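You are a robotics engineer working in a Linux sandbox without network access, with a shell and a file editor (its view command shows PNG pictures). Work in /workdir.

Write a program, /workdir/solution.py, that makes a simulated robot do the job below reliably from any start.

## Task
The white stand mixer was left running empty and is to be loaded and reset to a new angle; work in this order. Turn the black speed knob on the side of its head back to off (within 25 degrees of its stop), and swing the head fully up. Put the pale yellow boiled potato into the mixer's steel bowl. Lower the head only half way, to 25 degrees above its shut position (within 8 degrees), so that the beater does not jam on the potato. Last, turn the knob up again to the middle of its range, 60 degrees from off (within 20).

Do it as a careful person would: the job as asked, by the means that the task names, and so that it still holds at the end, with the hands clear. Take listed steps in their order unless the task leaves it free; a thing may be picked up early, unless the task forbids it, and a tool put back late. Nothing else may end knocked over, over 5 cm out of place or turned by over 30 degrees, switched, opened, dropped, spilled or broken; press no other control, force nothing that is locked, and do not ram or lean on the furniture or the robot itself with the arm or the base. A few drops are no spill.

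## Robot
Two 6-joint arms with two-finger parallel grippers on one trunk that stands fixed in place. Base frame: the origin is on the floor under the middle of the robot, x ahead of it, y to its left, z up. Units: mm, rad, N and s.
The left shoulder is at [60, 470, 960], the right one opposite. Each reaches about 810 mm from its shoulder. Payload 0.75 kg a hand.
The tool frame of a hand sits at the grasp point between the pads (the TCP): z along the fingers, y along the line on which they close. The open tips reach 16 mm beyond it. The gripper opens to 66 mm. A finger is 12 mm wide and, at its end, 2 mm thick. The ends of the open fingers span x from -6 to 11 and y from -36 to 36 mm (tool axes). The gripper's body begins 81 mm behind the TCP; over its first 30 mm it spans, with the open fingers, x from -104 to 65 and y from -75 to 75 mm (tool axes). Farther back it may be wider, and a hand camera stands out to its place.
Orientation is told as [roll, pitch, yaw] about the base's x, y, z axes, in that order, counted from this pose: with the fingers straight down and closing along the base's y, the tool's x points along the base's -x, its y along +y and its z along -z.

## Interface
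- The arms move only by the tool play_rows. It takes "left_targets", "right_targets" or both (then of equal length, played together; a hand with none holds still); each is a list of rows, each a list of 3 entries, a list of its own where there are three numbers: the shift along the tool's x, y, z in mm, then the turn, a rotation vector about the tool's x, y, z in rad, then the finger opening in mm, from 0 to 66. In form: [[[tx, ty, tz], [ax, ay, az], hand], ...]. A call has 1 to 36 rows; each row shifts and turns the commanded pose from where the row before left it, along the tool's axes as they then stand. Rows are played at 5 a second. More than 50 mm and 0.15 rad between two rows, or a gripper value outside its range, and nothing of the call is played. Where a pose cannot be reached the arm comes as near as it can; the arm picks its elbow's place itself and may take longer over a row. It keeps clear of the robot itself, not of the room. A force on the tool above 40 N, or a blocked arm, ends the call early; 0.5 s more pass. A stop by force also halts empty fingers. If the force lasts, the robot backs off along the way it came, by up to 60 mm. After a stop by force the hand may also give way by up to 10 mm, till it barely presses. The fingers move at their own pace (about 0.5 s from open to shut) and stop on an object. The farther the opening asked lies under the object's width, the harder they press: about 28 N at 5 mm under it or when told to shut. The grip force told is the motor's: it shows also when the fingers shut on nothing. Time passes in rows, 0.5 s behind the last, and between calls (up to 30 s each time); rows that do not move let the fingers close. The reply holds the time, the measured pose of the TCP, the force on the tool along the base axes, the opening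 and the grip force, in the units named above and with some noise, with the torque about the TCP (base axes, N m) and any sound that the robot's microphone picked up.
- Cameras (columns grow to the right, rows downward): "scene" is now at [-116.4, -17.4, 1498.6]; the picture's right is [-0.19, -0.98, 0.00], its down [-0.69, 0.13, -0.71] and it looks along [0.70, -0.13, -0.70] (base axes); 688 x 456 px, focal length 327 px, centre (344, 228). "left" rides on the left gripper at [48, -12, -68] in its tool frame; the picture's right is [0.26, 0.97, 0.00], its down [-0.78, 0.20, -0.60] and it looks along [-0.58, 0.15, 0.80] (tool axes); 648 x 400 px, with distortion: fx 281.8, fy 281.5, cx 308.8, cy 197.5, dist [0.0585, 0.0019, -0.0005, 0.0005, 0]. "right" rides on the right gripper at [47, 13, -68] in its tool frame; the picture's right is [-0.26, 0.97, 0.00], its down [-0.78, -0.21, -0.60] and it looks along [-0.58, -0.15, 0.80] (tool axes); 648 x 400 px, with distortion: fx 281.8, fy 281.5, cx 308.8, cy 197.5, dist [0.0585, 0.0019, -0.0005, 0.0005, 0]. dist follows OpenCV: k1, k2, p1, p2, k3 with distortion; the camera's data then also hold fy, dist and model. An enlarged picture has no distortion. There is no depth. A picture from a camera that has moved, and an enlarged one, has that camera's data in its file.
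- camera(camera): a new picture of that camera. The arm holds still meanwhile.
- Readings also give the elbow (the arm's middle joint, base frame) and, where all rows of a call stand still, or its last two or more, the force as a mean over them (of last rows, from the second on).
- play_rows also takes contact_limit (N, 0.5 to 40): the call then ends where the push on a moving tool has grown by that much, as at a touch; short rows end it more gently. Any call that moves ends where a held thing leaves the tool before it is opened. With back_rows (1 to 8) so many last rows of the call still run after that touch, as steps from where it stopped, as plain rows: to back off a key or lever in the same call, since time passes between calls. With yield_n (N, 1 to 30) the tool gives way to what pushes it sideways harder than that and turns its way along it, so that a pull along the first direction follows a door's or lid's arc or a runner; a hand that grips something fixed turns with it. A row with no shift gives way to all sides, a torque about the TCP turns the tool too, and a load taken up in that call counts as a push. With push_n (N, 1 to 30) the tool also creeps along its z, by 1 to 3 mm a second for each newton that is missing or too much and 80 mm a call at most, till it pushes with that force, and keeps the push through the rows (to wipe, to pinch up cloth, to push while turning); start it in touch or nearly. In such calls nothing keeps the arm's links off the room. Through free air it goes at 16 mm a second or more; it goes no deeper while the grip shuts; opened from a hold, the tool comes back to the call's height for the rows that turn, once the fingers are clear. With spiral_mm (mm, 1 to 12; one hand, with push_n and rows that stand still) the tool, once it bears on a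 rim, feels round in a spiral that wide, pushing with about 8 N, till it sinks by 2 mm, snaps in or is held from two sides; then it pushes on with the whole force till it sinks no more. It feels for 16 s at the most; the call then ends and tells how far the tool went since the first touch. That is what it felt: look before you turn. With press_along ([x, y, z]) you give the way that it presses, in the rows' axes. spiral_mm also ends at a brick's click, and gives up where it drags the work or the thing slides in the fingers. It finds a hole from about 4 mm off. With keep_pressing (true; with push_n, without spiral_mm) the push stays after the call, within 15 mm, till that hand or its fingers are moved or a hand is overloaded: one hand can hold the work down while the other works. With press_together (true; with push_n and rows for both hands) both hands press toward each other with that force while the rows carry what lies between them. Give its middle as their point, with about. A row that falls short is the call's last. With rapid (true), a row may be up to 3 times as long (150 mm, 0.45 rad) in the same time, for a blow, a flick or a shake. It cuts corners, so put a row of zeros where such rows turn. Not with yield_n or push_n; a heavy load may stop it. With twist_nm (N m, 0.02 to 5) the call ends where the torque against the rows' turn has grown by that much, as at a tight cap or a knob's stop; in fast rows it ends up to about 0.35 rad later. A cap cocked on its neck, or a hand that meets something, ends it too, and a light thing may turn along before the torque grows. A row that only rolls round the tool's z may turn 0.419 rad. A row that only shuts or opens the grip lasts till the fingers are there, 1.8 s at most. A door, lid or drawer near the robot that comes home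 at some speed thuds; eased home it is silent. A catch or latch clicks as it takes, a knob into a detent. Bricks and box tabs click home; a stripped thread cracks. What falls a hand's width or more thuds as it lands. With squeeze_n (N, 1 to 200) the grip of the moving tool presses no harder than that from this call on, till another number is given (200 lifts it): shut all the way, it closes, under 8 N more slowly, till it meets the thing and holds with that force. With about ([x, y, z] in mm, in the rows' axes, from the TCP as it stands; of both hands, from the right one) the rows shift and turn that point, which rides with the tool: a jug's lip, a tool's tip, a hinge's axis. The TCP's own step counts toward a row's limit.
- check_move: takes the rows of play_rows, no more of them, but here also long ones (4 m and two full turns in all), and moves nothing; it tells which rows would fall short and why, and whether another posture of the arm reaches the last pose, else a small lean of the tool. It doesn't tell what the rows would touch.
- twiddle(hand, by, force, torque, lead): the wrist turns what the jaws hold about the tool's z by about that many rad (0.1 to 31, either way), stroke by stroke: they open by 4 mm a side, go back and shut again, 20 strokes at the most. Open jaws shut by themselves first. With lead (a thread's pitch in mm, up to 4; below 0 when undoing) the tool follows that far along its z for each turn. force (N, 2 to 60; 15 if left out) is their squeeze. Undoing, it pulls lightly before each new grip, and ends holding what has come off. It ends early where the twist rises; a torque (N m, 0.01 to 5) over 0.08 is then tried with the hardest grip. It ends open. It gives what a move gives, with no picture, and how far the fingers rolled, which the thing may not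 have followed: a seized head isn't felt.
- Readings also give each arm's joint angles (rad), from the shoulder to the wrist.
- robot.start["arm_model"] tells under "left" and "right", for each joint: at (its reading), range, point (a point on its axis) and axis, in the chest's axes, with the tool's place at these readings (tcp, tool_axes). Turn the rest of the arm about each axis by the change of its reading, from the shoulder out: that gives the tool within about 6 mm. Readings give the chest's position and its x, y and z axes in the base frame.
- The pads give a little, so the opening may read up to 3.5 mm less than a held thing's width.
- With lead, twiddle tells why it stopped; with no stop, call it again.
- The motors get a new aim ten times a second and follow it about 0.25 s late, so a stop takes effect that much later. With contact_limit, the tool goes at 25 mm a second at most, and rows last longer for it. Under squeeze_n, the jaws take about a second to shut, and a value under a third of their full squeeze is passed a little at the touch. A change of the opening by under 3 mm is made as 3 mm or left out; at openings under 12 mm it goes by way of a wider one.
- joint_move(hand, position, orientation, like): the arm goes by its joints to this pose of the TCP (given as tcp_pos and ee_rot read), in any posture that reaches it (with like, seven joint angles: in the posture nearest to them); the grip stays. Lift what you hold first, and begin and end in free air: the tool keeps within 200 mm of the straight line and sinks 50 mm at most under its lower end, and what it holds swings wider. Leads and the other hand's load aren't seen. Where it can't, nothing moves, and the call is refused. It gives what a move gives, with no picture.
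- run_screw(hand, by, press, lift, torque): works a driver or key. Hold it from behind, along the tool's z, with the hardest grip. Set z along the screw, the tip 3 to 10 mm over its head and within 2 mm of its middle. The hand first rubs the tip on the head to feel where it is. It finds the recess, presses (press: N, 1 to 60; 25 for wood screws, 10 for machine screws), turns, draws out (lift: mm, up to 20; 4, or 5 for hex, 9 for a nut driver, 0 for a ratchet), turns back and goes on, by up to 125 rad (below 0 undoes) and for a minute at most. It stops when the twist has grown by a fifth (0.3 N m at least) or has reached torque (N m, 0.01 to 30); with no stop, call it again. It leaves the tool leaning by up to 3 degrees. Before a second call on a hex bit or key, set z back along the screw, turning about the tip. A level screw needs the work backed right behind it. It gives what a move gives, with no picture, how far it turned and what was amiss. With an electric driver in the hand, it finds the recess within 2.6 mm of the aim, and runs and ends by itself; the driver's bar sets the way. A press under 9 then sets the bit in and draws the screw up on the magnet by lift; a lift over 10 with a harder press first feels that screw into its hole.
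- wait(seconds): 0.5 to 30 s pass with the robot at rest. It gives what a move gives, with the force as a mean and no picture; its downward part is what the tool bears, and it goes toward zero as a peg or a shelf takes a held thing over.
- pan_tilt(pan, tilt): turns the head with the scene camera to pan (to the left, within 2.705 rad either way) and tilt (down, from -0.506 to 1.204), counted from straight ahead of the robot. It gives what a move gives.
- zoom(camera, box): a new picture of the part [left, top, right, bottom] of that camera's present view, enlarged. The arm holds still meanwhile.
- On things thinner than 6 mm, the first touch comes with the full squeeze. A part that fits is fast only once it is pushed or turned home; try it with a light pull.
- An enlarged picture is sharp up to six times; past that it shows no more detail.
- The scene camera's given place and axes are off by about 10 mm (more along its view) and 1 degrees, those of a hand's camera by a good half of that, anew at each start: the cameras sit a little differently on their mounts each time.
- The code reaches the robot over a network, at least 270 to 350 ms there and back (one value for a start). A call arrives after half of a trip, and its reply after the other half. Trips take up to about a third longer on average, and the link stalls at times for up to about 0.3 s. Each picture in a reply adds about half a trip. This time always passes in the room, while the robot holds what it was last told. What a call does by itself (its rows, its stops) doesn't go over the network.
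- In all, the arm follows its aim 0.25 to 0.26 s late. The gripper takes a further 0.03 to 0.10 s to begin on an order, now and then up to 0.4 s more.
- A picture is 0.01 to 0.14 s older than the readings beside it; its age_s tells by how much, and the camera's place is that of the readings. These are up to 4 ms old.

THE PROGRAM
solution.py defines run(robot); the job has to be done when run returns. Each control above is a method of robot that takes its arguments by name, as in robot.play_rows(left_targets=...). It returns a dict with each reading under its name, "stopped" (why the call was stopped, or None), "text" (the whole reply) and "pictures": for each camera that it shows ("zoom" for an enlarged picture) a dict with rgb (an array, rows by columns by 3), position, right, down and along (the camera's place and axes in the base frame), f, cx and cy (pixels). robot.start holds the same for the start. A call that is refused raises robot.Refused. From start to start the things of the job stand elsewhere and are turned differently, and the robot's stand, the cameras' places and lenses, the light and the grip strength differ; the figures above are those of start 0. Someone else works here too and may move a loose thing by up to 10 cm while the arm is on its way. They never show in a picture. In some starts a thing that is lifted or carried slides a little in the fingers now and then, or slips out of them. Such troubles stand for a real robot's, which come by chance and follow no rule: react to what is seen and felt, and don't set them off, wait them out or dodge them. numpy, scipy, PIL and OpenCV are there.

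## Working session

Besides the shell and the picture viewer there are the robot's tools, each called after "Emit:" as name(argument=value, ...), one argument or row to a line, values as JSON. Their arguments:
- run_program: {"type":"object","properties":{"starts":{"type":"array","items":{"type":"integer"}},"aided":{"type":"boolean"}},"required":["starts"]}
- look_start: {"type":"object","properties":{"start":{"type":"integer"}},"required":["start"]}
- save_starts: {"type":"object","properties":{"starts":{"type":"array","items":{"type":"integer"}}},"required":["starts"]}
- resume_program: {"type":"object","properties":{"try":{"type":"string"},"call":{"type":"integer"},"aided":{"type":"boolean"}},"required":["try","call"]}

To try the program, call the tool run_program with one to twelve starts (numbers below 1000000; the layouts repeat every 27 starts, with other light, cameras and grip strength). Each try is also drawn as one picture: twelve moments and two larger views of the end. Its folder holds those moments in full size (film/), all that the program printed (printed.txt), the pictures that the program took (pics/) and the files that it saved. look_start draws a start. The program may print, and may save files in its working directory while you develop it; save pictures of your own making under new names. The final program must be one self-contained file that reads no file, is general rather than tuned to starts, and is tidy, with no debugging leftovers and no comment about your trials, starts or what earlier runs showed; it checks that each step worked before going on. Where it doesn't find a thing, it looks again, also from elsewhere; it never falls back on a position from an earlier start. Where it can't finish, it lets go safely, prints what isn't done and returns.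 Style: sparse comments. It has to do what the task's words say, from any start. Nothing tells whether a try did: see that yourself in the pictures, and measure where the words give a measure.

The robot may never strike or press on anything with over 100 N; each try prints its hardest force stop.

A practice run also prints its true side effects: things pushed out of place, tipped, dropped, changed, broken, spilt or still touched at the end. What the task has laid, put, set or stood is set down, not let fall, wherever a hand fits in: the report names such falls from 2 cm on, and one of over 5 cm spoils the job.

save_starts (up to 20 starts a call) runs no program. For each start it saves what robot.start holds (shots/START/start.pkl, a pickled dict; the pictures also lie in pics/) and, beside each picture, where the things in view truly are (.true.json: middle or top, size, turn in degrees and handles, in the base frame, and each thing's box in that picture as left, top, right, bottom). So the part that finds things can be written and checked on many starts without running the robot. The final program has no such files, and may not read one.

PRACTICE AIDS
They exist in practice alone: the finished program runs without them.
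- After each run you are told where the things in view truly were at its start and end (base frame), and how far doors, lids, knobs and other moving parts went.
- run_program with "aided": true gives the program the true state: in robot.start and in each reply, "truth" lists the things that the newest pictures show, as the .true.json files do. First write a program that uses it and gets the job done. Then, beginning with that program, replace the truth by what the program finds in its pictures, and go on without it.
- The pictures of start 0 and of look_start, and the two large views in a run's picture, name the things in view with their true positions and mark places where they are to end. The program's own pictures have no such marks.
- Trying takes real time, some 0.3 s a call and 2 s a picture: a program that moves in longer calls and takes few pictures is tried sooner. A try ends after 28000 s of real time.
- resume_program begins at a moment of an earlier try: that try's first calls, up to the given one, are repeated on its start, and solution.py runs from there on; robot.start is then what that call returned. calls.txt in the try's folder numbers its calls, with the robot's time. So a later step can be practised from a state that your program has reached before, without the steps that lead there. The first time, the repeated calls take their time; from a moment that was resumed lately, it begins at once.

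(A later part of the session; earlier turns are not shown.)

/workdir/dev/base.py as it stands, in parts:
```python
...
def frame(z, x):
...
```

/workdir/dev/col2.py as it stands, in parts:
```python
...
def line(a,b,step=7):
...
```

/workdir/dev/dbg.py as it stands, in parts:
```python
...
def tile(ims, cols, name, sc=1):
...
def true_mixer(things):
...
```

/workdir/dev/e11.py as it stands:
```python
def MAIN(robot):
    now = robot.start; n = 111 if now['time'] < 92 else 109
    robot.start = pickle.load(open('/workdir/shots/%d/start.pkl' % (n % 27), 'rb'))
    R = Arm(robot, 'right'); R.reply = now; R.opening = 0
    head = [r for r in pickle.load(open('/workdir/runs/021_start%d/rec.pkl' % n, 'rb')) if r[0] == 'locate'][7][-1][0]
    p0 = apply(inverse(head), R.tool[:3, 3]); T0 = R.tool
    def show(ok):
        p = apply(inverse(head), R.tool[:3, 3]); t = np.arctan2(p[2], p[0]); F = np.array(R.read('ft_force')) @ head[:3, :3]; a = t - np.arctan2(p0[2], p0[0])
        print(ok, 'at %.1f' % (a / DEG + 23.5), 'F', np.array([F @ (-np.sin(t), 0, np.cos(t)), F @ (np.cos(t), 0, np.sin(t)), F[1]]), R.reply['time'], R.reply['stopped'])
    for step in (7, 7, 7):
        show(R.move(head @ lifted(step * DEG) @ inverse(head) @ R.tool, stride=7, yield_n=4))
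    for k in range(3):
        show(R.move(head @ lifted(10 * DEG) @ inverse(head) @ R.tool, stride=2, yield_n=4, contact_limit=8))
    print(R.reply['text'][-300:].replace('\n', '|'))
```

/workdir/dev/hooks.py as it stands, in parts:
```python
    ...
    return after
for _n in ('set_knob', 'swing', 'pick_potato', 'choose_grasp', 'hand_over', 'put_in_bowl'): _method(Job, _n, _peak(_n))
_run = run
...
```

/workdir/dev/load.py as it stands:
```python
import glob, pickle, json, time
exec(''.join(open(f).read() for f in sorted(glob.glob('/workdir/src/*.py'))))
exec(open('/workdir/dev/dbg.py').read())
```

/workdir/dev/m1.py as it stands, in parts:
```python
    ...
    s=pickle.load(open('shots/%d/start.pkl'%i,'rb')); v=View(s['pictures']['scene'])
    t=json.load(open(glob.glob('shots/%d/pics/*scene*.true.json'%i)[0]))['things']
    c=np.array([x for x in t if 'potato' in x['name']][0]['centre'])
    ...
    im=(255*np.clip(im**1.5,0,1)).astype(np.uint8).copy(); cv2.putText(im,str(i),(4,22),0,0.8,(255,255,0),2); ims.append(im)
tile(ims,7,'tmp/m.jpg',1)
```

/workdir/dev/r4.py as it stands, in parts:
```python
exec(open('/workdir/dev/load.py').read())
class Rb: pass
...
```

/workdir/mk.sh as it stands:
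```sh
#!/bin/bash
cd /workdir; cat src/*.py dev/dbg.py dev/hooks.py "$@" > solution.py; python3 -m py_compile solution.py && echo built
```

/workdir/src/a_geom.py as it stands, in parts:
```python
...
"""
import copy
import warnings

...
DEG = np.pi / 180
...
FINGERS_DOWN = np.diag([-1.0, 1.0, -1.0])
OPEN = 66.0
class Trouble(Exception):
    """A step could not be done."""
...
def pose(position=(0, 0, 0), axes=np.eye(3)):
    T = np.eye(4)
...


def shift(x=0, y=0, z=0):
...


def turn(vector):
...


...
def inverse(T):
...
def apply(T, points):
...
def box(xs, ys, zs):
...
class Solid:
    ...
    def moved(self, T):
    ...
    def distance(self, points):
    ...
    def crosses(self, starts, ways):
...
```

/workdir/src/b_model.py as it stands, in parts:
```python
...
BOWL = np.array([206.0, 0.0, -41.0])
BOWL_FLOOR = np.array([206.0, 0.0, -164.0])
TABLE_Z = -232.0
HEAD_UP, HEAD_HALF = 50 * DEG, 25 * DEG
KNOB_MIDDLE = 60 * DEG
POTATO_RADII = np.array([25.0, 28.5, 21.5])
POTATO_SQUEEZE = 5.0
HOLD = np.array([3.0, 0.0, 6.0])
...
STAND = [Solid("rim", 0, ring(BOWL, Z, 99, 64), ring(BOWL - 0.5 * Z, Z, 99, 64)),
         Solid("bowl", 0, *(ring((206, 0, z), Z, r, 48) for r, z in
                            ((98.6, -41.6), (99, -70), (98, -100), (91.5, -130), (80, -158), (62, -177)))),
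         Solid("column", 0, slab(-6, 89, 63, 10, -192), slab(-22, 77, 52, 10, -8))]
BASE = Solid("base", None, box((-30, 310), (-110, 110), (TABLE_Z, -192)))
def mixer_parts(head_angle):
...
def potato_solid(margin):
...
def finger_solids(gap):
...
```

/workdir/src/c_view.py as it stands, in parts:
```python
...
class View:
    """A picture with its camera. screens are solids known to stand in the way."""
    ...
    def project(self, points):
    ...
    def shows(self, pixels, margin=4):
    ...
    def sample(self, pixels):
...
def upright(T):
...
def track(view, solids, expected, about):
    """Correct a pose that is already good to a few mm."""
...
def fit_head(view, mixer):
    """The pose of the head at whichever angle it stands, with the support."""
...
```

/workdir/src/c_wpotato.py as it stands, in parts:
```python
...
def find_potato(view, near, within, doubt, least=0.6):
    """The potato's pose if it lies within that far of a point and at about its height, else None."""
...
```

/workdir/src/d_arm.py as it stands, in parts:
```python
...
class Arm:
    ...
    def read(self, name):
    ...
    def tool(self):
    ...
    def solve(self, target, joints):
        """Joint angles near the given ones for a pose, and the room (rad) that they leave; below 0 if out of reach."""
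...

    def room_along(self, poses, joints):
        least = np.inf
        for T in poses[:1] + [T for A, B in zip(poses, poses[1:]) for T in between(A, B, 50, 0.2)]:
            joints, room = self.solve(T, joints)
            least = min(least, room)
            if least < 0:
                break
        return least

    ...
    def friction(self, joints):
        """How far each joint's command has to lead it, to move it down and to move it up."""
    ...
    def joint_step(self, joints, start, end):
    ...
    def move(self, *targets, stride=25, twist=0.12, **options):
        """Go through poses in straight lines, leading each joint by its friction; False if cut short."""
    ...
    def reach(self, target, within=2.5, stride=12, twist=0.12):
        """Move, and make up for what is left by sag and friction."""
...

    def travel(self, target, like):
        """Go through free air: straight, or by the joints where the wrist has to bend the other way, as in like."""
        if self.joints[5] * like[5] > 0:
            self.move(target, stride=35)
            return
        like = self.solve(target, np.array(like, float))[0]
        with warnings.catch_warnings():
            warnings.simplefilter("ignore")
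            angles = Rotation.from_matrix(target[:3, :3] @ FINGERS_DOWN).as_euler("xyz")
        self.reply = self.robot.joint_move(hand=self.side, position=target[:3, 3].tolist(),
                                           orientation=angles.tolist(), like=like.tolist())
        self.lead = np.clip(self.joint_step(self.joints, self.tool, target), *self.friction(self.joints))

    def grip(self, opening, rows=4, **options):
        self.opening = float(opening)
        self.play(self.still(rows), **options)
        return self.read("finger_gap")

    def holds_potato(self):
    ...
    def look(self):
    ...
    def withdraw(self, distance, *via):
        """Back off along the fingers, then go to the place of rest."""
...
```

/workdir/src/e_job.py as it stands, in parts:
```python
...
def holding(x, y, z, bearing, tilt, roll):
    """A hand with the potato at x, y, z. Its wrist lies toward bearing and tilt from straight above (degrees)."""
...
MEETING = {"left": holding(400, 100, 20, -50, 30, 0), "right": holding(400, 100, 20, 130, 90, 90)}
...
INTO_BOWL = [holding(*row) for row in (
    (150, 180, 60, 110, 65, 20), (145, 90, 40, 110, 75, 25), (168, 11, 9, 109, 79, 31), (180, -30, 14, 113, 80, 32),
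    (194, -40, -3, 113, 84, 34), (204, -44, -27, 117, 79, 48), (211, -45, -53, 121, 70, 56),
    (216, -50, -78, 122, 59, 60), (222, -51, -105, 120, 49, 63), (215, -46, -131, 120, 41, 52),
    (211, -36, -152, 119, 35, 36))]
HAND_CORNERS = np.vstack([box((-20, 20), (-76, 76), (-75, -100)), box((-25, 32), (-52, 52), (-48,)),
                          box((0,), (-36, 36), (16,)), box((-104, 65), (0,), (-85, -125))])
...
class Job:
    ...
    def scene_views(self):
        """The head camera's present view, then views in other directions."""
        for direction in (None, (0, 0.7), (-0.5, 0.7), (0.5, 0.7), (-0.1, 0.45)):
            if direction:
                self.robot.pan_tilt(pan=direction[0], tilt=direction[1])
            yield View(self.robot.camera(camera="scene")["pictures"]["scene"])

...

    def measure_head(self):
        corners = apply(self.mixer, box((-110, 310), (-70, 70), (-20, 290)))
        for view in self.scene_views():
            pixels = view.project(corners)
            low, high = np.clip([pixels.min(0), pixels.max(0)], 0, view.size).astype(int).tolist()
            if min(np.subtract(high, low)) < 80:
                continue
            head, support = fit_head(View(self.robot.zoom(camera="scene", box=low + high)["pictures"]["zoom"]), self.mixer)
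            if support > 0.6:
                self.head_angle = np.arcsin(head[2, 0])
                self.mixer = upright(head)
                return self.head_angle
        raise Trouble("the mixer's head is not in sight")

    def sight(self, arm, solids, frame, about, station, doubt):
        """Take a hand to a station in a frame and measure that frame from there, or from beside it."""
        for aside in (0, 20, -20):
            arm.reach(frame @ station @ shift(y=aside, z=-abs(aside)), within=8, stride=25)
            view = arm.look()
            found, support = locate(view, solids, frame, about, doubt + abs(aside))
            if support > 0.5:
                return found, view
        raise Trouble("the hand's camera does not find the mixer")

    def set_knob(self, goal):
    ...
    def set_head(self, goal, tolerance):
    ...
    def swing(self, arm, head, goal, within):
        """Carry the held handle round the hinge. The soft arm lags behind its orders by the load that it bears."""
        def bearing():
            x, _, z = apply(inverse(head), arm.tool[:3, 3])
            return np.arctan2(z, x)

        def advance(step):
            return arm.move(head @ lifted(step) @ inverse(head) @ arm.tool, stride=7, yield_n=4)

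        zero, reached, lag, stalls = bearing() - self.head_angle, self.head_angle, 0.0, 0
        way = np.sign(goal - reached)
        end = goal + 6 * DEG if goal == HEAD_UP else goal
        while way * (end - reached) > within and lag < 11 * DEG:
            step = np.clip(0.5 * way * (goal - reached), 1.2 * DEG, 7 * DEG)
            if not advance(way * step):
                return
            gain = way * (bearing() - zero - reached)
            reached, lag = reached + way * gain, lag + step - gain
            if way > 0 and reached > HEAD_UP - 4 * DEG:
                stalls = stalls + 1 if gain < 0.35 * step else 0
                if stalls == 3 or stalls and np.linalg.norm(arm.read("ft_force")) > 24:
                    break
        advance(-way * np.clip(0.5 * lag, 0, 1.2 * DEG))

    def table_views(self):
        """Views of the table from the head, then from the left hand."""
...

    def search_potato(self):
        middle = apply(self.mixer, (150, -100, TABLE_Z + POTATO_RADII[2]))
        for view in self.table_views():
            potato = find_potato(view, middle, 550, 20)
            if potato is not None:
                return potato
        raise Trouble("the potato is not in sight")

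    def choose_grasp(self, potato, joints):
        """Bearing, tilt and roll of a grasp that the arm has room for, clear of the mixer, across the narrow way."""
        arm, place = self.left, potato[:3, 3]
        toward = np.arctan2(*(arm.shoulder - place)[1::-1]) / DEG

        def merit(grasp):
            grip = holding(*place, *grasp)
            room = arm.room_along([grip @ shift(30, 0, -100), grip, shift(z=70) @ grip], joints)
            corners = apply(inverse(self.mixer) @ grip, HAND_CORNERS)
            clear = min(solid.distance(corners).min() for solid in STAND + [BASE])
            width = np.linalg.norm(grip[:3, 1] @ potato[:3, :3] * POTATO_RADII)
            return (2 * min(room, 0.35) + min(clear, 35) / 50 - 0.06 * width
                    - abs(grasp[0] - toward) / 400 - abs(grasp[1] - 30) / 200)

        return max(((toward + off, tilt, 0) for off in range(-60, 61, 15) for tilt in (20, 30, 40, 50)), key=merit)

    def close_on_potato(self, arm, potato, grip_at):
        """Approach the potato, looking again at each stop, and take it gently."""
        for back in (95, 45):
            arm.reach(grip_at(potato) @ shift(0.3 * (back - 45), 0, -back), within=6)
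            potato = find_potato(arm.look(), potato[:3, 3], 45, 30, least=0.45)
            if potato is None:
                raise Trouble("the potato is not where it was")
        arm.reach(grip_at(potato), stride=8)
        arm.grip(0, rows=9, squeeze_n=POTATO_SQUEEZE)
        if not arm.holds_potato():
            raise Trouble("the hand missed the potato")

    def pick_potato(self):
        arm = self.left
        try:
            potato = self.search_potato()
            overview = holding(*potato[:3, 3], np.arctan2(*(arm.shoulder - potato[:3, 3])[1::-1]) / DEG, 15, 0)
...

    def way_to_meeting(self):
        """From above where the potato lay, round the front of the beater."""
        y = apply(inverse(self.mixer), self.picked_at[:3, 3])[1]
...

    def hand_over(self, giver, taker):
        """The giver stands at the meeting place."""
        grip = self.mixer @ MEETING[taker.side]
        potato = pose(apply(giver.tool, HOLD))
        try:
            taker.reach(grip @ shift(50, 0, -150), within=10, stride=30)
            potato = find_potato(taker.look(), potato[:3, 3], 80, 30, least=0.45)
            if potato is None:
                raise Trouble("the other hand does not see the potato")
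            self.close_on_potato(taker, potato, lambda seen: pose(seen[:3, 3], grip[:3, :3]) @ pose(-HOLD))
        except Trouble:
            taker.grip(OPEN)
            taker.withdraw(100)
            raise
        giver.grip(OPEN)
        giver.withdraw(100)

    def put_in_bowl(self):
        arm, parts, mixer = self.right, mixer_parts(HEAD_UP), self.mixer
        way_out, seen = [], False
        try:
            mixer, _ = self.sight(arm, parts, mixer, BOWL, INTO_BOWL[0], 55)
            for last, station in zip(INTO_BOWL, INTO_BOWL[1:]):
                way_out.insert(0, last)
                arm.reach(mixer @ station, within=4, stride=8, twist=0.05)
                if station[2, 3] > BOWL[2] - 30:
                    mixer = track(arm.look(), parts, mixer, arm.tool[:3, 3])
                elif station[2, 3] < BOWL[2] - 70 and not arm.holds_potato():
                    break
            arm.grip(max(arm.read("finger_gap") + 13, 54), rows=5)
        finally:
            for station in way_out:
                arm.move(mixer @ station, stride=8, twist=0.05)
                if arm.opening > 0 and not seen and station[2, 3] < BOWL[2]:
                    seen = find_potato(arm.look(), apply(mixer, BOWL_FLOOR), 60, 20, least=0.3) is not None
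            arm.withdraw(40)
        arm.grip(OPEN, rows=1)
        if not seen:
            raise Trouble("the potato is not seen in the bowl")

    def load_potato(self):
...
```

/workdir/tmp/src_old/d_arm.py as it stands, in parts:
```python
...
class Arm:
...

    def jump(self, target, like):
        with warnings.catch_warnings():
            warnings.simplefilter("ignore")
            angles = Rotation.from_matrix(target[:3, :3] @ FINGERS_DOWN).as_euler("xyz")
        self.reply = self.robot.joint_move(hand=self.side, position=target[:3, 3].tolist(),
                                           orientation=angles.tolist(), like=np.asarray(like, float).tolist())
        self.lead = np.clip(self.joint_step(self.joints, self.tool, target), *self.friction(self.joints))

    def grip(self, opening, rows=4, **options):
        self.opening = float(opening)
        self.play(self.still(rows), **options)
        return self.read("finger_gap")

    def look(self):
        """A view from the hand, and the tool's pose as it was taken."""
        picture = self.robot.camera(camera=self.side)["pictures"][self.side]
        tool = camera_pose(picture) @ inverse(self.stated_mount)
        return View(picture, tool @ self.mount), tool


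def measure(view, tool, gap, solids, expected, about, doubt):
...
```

Emit:
resume_program(
  try="021_start111",
  call=43,
)

```text
start 111: the program ran to its end; ended at 96 s after 6 calls; force stops 0; side effects: none; picture: runs/022_start111/film.png
truly, at the start (base frame, mm): stand mixer speed dial middle [504.0, -126.0, 1048.0], turned to 60.0 degrees (shut 0.0, open 120.0); stand mixer head middle [503.0, -22.0, 1046.0], turned to -0.0 degrees (shut 0.0, open 50.0); boiled potato middle [611.0, 301.0, 781.0], turned 102.0 degrees; mixer bowl middle [433.0, 22.0, 876.0], turned -135.0 degrees
truly, at the end (base frame, mm): stand mixer speed dial middle [521.0, -143.0, 1062.0], turned to 60.0 degrees (shut 0.0, open 120.0); stand mixer head middle [523.0, -42.0, 1087.0], turned to 21.4 degrees (shut 0.0, open 50.0); boiled potato middle [611.0, 301.0, 781.0], turned 102.0 degrees; mixer bowl middle [433.0, 22.0, 876.0], turned -135.0 degrees; stand mixer beater middle [430.0, 51.0, 973.0], turned to 36925.8 degrees (shut 0.0, open 180.0); stand mixer middle [495.0, -14.0, 872.0], turned -135.0 degrees
truly, parts that move: stand mixer speed dial turns from 0 (shut) to 120 (open) degrees: 60 at the start, 60 to 60 on the way, 60 at the end; stand mixer head turns from 0 (shut) to 50 (open) degrees: -0 at the start, -0 to 23.7 on the way, 21.4 at the end; stand mixer beater turns from 0 (shut) to 180 (open) degrees: 13147.8 at the start, 13147.8 to 36925.8 on the way, 36925.8 at the end
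True at 36.3 F [-10.1   1.4   1.2] 83.3 None
True at 49.1 F [-10.2  -1.6   1.2] 85.2 None
True at 61.5 F [-8.5 -3.1  0.4] 87.1 None
True at 77.0 F [-7.7 -4.5  3.5] 91.0 None
  !! right t 94.1 stopped in row 12 (right hand): the force on the tool changed by as much as was asked; the commanded pose now lies on the row's line, as far along as the tool got [] F [7.1 2.3 6.6] 
False at 87.1 F [ 6.9  2.5 -6.7] 94.1 stopped in row 12 (right hand): the force on the tool changed by as much as was asked; the commanded pose now lies on the row's line, as far along as the tool got
  !! right t 95.4 stopped in row 3 (right hand): the force on the tool changed by as much as was asked; the commanded pose now lies on the row's line, as far along as the tool got [] F [7.2 3.6 7.7] q
False at 87.3 F [ 7.   4.  -7.7] 95.4 stopped in row 3 (right hand): the force on the tool changed by as much as was asked; the commanded pose now lies on the row's line, as far along as the tool got
, -4.887]|chest position: [0.1, -0.1, 959.9]|chest axes: [[1.0, 0.0, 0.0], [0.0, 1.0, 0.0], [0.0, 0.0, 1.0]]|head pan, tilt: [0.04, 0.726]|stopped in row 3 (right hand): the force on the tool changed
```

Emit:
resume_program(
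  try="021_start109",
  call=48,
)

```text
start 109: the program ran to its end; ended at 107 s after 6 calls; force stops 1, the hardest at 40 N; side effects: cake mixer head is still touched; picture: runs/023_start109/film.png
truly, at the start (base frame, mm): stand mixer speed dial middle [539.0, -161.0, 1048.0], turned to 60.0 degrees (shut 0.0, open 120.0); stand mixer head middle [538.0, -57.0, 1046.0], turned to -0.0 degrees (shut 0.0, open 50.0); boiled potato middle [647.0, 237.0, 781.0], turned -130.0 degrees; mixer bowl middle [468.0, -13.0, 876.0], turned -135.0 degrees
truly, at the end (base frame, mm): stand mixer speed dial middle [577.0, -199.0, 1067.0], turned to -0.0 degrees (shut 0.0, open 120.0); stand mixer head middle [590.0, -109.0, 1118.0], turned to 44.7 degrees (shut 0.0, open 50.0); boiled potato middle [647.0, 237.0, 781.0], turned -130.0 degrees; mixer bowl middle [468.0, -13.0, 876.0], turned -135.0 degrees; stand mixer beater middle [473.0, 8.0, 1065.0], turned to 10743.5 degrees (shut 0.0, open 180.0); stand mixer middle [530.0, -49.0, 872.0], turned -135.0 degrees
truly, parts that move: stand mixer speed dial turns from 0 (shut) to 120 (open) degrees: 60 at the start, -0 to 60.2 on the way, -0 at the end; stand mixer head turns from 0 (shut) to 50 (open) degrees: -0 at the start, -0 to 44.8 on the way, 44.7 at the end; stand mixer beater turns from 0 (shut) to 180 (open) degrees: 5577 at the start, 5577 to 10743.5 on the way, 10743.5 at the end
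True at 29.3 F [-13.   -4.7   8.8] 97.7 None
True at 36.9 F [-12.8 -14.1  20.1] 100.0 None
  !! right t 102.4 stopped in row 8 (right hand): the force on the tool passed its limit at 40 N (the readings are from after the stop); the commanded pose is now the measured one [] F [ 6.2 12.8 12.8
False at 44.9 F [  3.5  13.2 -13.4] 102.4 stopped in row 8 (right hand): the force on the tool passed its limit at 40 N (the readings are from after the stop); the commanded pose is now the measured o
  !! right t 103.7 stopped in row 2 (right hand): the force on the tool changed by as much as was asked; the commanded pose now lies on the row's line, as far along as the tool got [] F [-5.7 -9.2 -7.
False at 44.9 F [-2.5 -7.8 10.5] 103.7 stopped in row 2 (right hand): the force on the tool changed by as much as was asked; the commanded pose now lies on the row's line, as far along as the tool got
  !! right t 105.2 stopped in row 3 (right hand): the force on the tool changed by as much as was asked; the commanded pose now lies on the row's line, as far along as the tool got [] F [-4.  -8.1 -5.
False at 44.9 F [-1.1 -6.4  8.6] 105.2 stopped in row 3 (right hand): the force on the tool changed by as much as was asked; the commanded pose now lies on the row's line, as far along as the tool got
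  !! right t 106.6 stopped in row 3 (right hand): the force on the tool changed by as much as was asked; the commanded pose now lies on the row's line, as far along as the tool got [] F [-3.1 -7.1 -6.
False at 44.9 F [-1.3 -6.7  7.2] 106.6 stopped in row 3 (right hand): the force on the tool changed by as much as was asked; the commanded pose now lies on the row's line, as far along as the tool got
chest axes: [[1.0, 0.0, -0.0001], [0.0, 1.0, 0.0], [0.0001, 0.0, 1.0]]|head pan, tilt: [0.065, 0.778]|stops so far: 1, the hardest at 40 N|stopped in row 3 (right hand): the force on the tool changed
```

```bash
cd /workdir && python3 - <<'E'
p='src/d_arm.py'; s=open(p).read()
a=s.index('    def travel'); b=s.index('    def grip')
s=s[:a]+'''    def jump(self, target, like):
        like = self.solve(target, np.array(like, float))[0]
        with warnings.catch_warnings():
            warnings.simplefilter("ignore")
            angles = Rotation.from_matrix(target[:3, :3] @ FINGERS_DOWN).as_euler("xyz")
        self.reply = self.robot.joint_move(hand=self.side, position=target[:3, 3].tolist(),
                                           orientation=angles.tolist(), like=like.tolist())
        self.lead = np.clip(self.joint_step(self.joints, self.tool, target), *self.friction(self.joints))

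    def travel(self, target, like):
        """Go through free air, by the joints where the wrist has to bend over to the side that it has in like."""
        for height in (0, 0, 30, 60):
            if self.joints[5] * like[5] < 0:
                with contextlib.suppress(self.robot.Refused):
                    self.jump(shift(z=height) @ target, like)
        if self.joints[5] * like[5] < 0:
            raise Trouble(f"the {self.side} wrist finds no way round")
        self.move(target, stride=35)

'''+s[b:]
open(p,'w').write(s)
p='src/a_geom.py'; s=open(p).read()
s=s.replace('import copy\n','import contextlib\nimport copy\n')
open(p,'w').write(s)

p='src/c_wpotato.py'; s=open(p).read()
s=s.rstrip('\n')+'''


def neighbours_of(view, potato):
    """Where strongly coloured things lie round the potato, as level offsets from it."""
    offsets = np.mgrid[-120:121:6, -120:121:6, 0:1].reshape(3, -1).T
    places = potato[:3, 3] + offsets
    pixels = view.project(places)
    colour = np.log(view.sample(pixels[None])[0] ** 2 + 0.03)
    hue = colour - colour.mean(1, keepdims=True)
    coloured = np.linalg.norm(hue - np.median(hue, 0), axis=1) > 0.4
    hidden = potato_solid(5).moved(potato).crosses(view.eye + 0 * places, 2 * (places - view.eye))
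    return offsets[coloured & ~hidden & view.shows(pixels)]


'''
open(p,'w').write(s)

p='src/e_job.py'; s=open(p).read()
s=s.replace('''            step = np.clip(0.5 * way * (goal - reached), 1.2 * DEG, 7 * DEG)''','''            step = np.clip(0.5 * way * (goal - reached), 1.1 * DEG, 7 * DEG)''')
s=s.replace('''            if way > 0 and reached > HEAD_UP - 4 * DEG:
                stalls = stalls + 1 if gain < 0.35 * step else 0
                if stalls == 3 or stalls and np.linalg.norm(arm.read("ft_force")) > 24:
                    break
''','''            if goal == HEAD_UP and step < 2 * DEG:
                stalls = stalls + 1 if gain < 0.35 * step else 0
                if np.linalg.norm(arm.read("ft_force")) + 8 * stalls > 28:
                    break
''')
s=s.replace('''inverse(head) @ arm.tool, stride=7, yield_n=4)''','''inverse(head) @ arm.tool,
                            stride=7 if abs(step) > 4 * DEG else 3, yield_n=4)''')
a=s.index('    def measure_head'); b=s.index('    def sight')
s=s[:a]+'''    def close_ups(self, xs, ys, zs):
        """Enlarged views of a box in the mixer's frame."""
        for view in self.scene_views():
            pixels = view.project(apply(self.mixer, box(xs, ys, zs)))
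            if view.shows(pixels.mean(0), 40):
                corners = np.clip([pixels.min(0), pixels.max(0)], 0, view.size).astype(int).ravel()
                yield View(self.robot.zoom(camera="scene", box=corners.tolist())["pictures"]["zoom"])

    def measure_head(self):
        for view in self.close_ups((-110, 310), (-70, 70), (-20, 290)):
            head, support = fit_head(view, self.mixer)
            if support > 0.6:
                self.head_angle, self.mixer = np.arcsin(head[2, 0]), upright(head)
                return
        raise Trouble("the mixer's head is not in sight")

'''+s[b:]
a=s.index('    def search_potato'); b=s.index('    def way_to_meeting')
s=s[:a]+'''    def search_potato(self):
        middle = apply(self.mixer, (150, -100, TABLE_Z + POTATO_RADII[2]))
        for view in self.table_views():
            view.screens = [*view.screens, *(solid.moved(self.mixer) for solid in STAND)]
            potato = find_potato(view, middle, 550, 20)
            if potato is not None:
                return potato, neighbours_of(view, potato)
        raise Trouble("the potato is not in sight")

    def choose_grasp(self, potato, neighbours):
        """Bearing, tilt and roll of a grasp that the arm has room for, clear of other things, across the narrow way."""
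        arm, place = self.left, potato[:3, 3]
        toward = arm.bearing_from(place)

        def merit(grasp):
            grip = holding(*place, *grasp)
            room = arm.room_along([grip @ shift(30, 0, -100), grip, shift(z=70) @ grip])
            corners = apply(inverse(self.mixer) @ grip, HAND_CORNERS)
            clear = min(solid.distance(corners).min() for solid in STAND + [BASE])
            others = apply(inverse(grip), place + np.vstack([neighbours, neighbours + 12 * Z]))
            free = min(finger.distance(others).min(initial=15) for finger in finger_solids(OPEN))
            width = np.linalg.norm(grip[:3, 1] @ potato[:3, :3] * POTATO_RADII)
            return (2 * min(room, 0.35) + min(clear, 35) / 50 + free / 20 - 0.06 * width
                    - abs(grasp[0] - toward) / 400 - abs(grasp[1] - 30) / 200)

        return max(((toward + off, tilt, roll) for off in range(-60, 61, 15) for tilt in (20, 30, 40, 50)
                    for roll in (0,)), key=merit)

    def spot_potato(self, arm, potato, within):
        seen = find_potato(arm.look(), potato[:3, 3], within, 30, least=0.45)
        if seen is None:
            raise Trouble("the potato is not where it was")
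        return seen

    def close_on_potato(self, arm, potato, grip_at):
        """Approach the potato, looking again at each stop, and take it gently."""
        for back in (95, 45, 45, 45):
            arm.reach(grip_at(potato) @ shift(0.3 * (back - 45), 0, -back), within=4)
            potato = self.spot_potato(arm, potato, 25)
            if back == 45 and abs(apply(inverse(arm.tool), potato[:3, 3])[1]) < 4:
                break
        arm.reach(grip_at(potato), stride=8)
        arm.grip(0, rows=9, squeeze_n=POTATO_SQUEEZE)
        if not arm.holds_potato():
            raise Trouble("the hand missed the potato")

    def pick_potato(self):
        arm = self.left
        try:
            potato, neighbours = self.search_potato()
            overview = holding(*potato[:3, 3], arm.bearing_from(potato[:3, 3]), 15, 0) @ shift(100, 0, -170)
            arm.reach(overview, within=15, stride=35)
            potato = self.spot_potato(arm, potato, 60)
            grasp = self.choose_grasp(potato, neighbours)
            self.close_on_potato(arm, potato, lambda seen: holding(*seen[:3, 3], *grasp))
            self.picked_at = arm.tool
            arm.move(shift(z=70) @ arm.tool, stride=10)
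            arm.move(*self.way_to_meeting()[1:], stride=20, twist=0.08)
            if not arm.holds_potato():
                raise Trouble("the potato slipped out")
        finally:
            if not arm.holds_potato():
                arm.grip(OPEN)
                arm.withdraw(80)

'''+s[b:]
a=s.index('    def hand_over')
s=s[:a]+'''    def hand_over(self, giver, taker):
        grip = self.mixer @ MEETING[taker.side]
        try:
            giver.reach(self.mixer @ MEETING[giver.side], within=15)
            taker.reach(grip @ shift(50, 0, -150), within=10, stride=30)
            potato = self.spot_potato(taker, pose(apply(giver.tool, HOLD)), 80)
            self.close_on_potato(taker, potato, lambda seen: pose(seen[:3, 3], grip[:3, :3]) @ pose(-HOLD))
        finally:
            for arm in (giver,) if taker.holds_potato() else (taker,):
                arm.grip(OPEN)
                arm.withdraw(100)

    def put_in_bowl(self):
        """True if the hand's camera saw the potato lie there."""
        arm, parts, mixer, way_out = self.right, mixer_parts(HEAD_UP), self.mixer, []
        try:
            mixer, _ = self.sight(arm, parts, mixer, BOWL, INTO_BOWL[0], 55)
            for last, station in zip(INTO_BOWL, INTO_BOWL[1:]):
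                if not arm.holds_potato():
                    break
                way_out.insert(0, last)
                arm.reach(mixer @ station, within=4, stride=8, twist=0.05)
                if station[2, 3] > BOWL[2] - 30:
                    mixer = track(arm.look(), parts, mixer, arm.tool[:3, 3])
            arm.grip(max(arm.read("finger_gap") + 13, 54), rows=5)
            return find_potato(arm.look(), apply(mixer, BOWL_FLOOR), 70, 20, least=0.3) is not None
        finally:
            for station in way_out:
                arm.move(mixer @ station, stride=8, twist=0.05)
            arm.withdraw(40)

    def potato_in_bowl(self):
        view = next(self.close_ups((106, 306), (-100, 100), (-177, -41)), None)
        return view is not None and find_potato(view, apply(self.mixer, BOWL_FLOOR), 70, 20, least=0.3) is not None

    def load_potato(self):
        for arm in (self.left, self.right):
            if arm.opening != OPEN and not arm.holds_potato():
                arm.grip(OPEN)
                arm.withdraw(50)
        if not self.right.holds_potato():
            if not self.left.holds_potato():
                self.pick_potato()
            self.hand_over(self.left, self.right)
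        seen = self.put_in_bowl()
        self.right.grip(OPEN, rows=1)
        if not (self.potato_in_bowl() or seen):
            raise Trouble("the potato is not seen in the bowl")

    def put_potato_back(self):
        if self.right.holds_potato():
            self.hand_over(self.right, self.left)
        if self.left.holds_potato():
            self.left.move(*self.way_to_meeting()[::-1], stride=20, twist=0.08)
            self.left.move(shift(z=3) @ self.picked_at, stride=8)
            self.left.grip(OPEN)
            self.left.withdraw(80)

    def check_head(self):
        self.measure_head()
        if abs(self.head_angle - HEAD_HALF) > 7 * DEG:
            raise Trouble(f"the head stands at {self.head_angle / DEG:.0f} degrees")


def attempt(robot, name, step, tries):
    for _ in range(tries):
        try:
            step()
            return True
        except (Trouble, robot.Refused) as trouble:
            print(f"Trying to {name}: {trouble}")
    return False


def run(robot):
    job = Job(robot)
    steps = [("find the mixer", job.find_mixer, 2),
             ("bring the right hand up", job.get_ready, 2),
             ("turn the knob off", lambda: job.set_knob(0), 3),
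             ("swing the head up", job.raise_head, 3),
             ("put the potato into the bowl", job.load_potato, 6),
             ("lower the head half way", lambda: job.set_head(HEAD_HALF, 4 * DEG), 3),
             ("turn the knob to its middle", lambda: job.set_knob(KNOB_MIDDLE), 3),
             ("see that the head has stayed", job.check_head, 2)]
    for i, step in enumerate(steps):
        if not attempt(robot, *step):
            attempt(robot, "put the potato back", job.put_potato_back, 3)
            print("Not done:", ", ".join(name for name, _, _ in steps[i:]))
            return
    print("Done.")
'''
open(p,'w').write(s)
p='src/d_arm.py'; s=open(p).read()
s=s.replace('''    def room_along(self, poses, joints):
        least = np.inf
''','''    def bearing_from(self, place):
        return np.arctan2(*(self.shoulder - place)[1::-1]) / DEG

    def room_along(self, poses):
        least, joints = np.inf, self.joints
''')
open(p,'w').write(s)
E
cat > dev/m2.py <<'E'
exec(open('/workdir/dev/load.py').read())
class Rb: pass
ims=[]
for i in range(27):
    rb=Rb(); rb.start=s=pickle.load(open('shots/%d/start.pkl'%i,'rb')); v=View(s['pictures']['scene'])
    t=json.load(open(glob.glob('shots/%d/pics/*scene*.true.json'%i)[0]))['things']
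    tp=[x for x in t if 'potato' in x['name']][0]; c=np.array(tp['centre']); M=true_mixer(t)
    v.screens=[x.moved(M) for x in STAND]
    P=find_potato(v,apply(M,(150,-100,TABLE_Z+21.5)),550,20)
    if P is None: print(i,'none'); continue
    nb=neighbours_of(v,P); J=Job(rb); J.mixer=M; t0=time.time(); PT=pose(c)@turn(tp['yaw']*DEG*Z)
    g=J.choose_grasp(PT,nb); t0=time.time()-t0; g0=J.choose_grasp(PT,nb[:0]); c=P[:3,3]
    x,y=np.meshgrid(np.arange(150,-150,-1.5),np.arange(150,-150,-1.5),indexing='ij')
    im=v.sample(v.project(np.stack([x+c[0],y+c[1],0*x+c[2]],-1)))
    im=(255*np.clip(im**1.5,0,1)).astype(np.uint8).copy(); cv2.putText(im,str(i),(4,22),0,0.8,(255,255,0),2)
    px=lambda o:(int((150-o[1])/1.5),int((150-o[0])/1.5))
    for o in nb: cv2.circle(im,px(o),1,(255,0,0),-1)
    for gg,col in ((g0,(0,255,255)),(g,(0,0,255))):
        G=holding(0,0,0,*gg)
        for sgn in (1,-1): cv2.line(im,px(apply(G,(3,sgn*36,16))),px(apply(G,(0,sgn*52,-40))),col,2)
    ims.append(im)
print(t0)
tile(ims,9,'tmp/m.jpg',1)
E
python3 dev/m2.py
```

```text
0.31169557571411133
```

View /workdir/tmp/m.jpg

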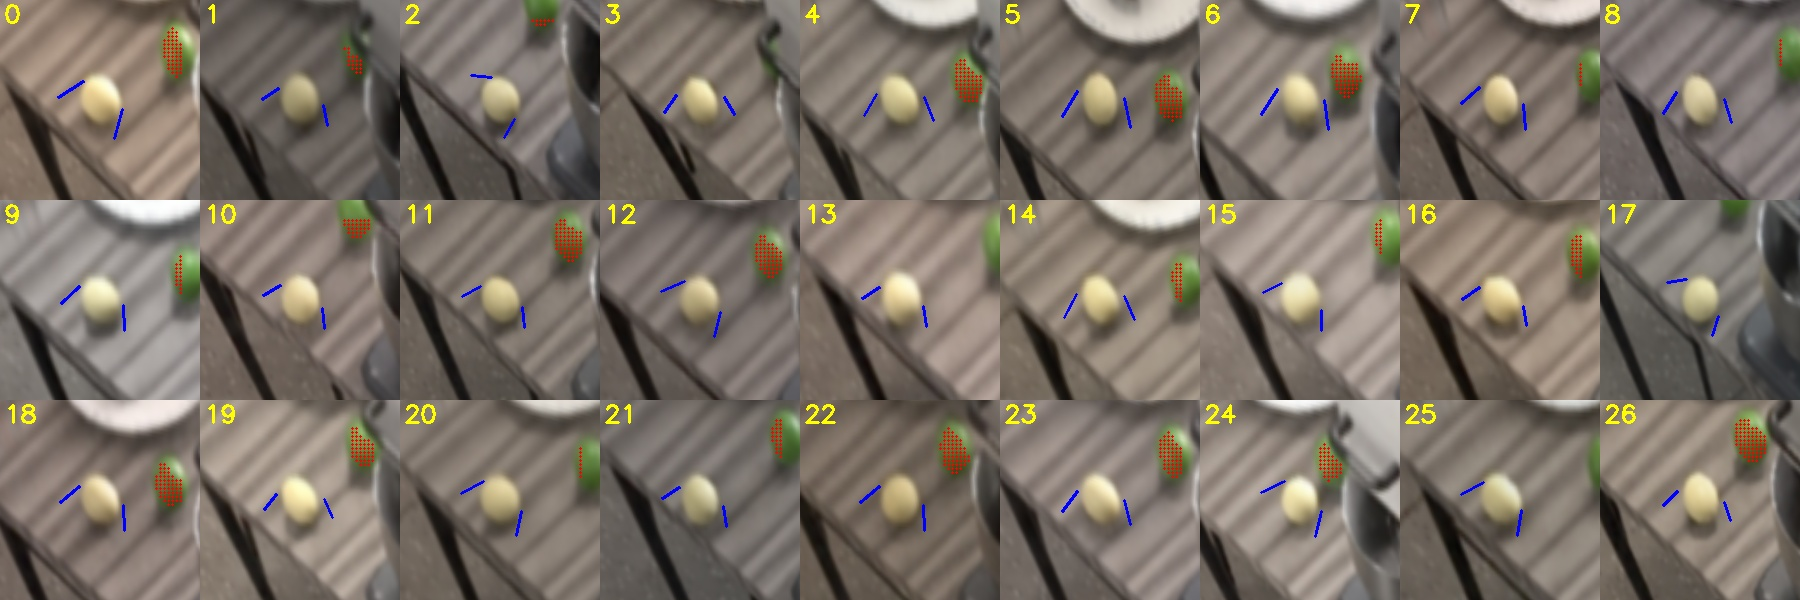

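```bash
cd /workdir && python3 - <<'E'
p='src/e_job.py'; s=open(p).read()
s=s.replace('''            view.screens = [*view.screens, *(solid.moved(self.mixer) for solid in STAND)]
''','')
s=s.replace('''            if potato is not None:
                return potato, neighbours_of''','''            if potato is not None and BASE.moved(self.mixer).distance(potato[:3, 3]) > 0:
                return potato, neighbours_of''')
s=s.replace('''            if not self.left.holds_potato():
                self.pick_potato()
''','''            if not self.left.holds_potato():
                if self.picked_at is not None and self.potato_in_bowl():
                    return
                self.pick_potato()
''')
s=s.replace('''        return max(((toward + off, tilt, roll) for off in range(-60, 61, 15) for tilt in (20, 30, 40, 50)
                    for roll in (0,)), key=merit)''','''        return max(((toward + off, tilt, 0) for off in range(-60, 61, 15) for tilt in (20, 30, 40, 50)), key=merit)''')
open(p,'w').write(s)
p='dev/hooks.py'; s=open(p).read()
s=s.replace("l[:200]","l[:110]").replace("'put_in_bowl')","'put_in_bowl', 'potato_in_bowl')")
open(p,'w').write(s)
E
./mk.sh
```

```text
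built
```

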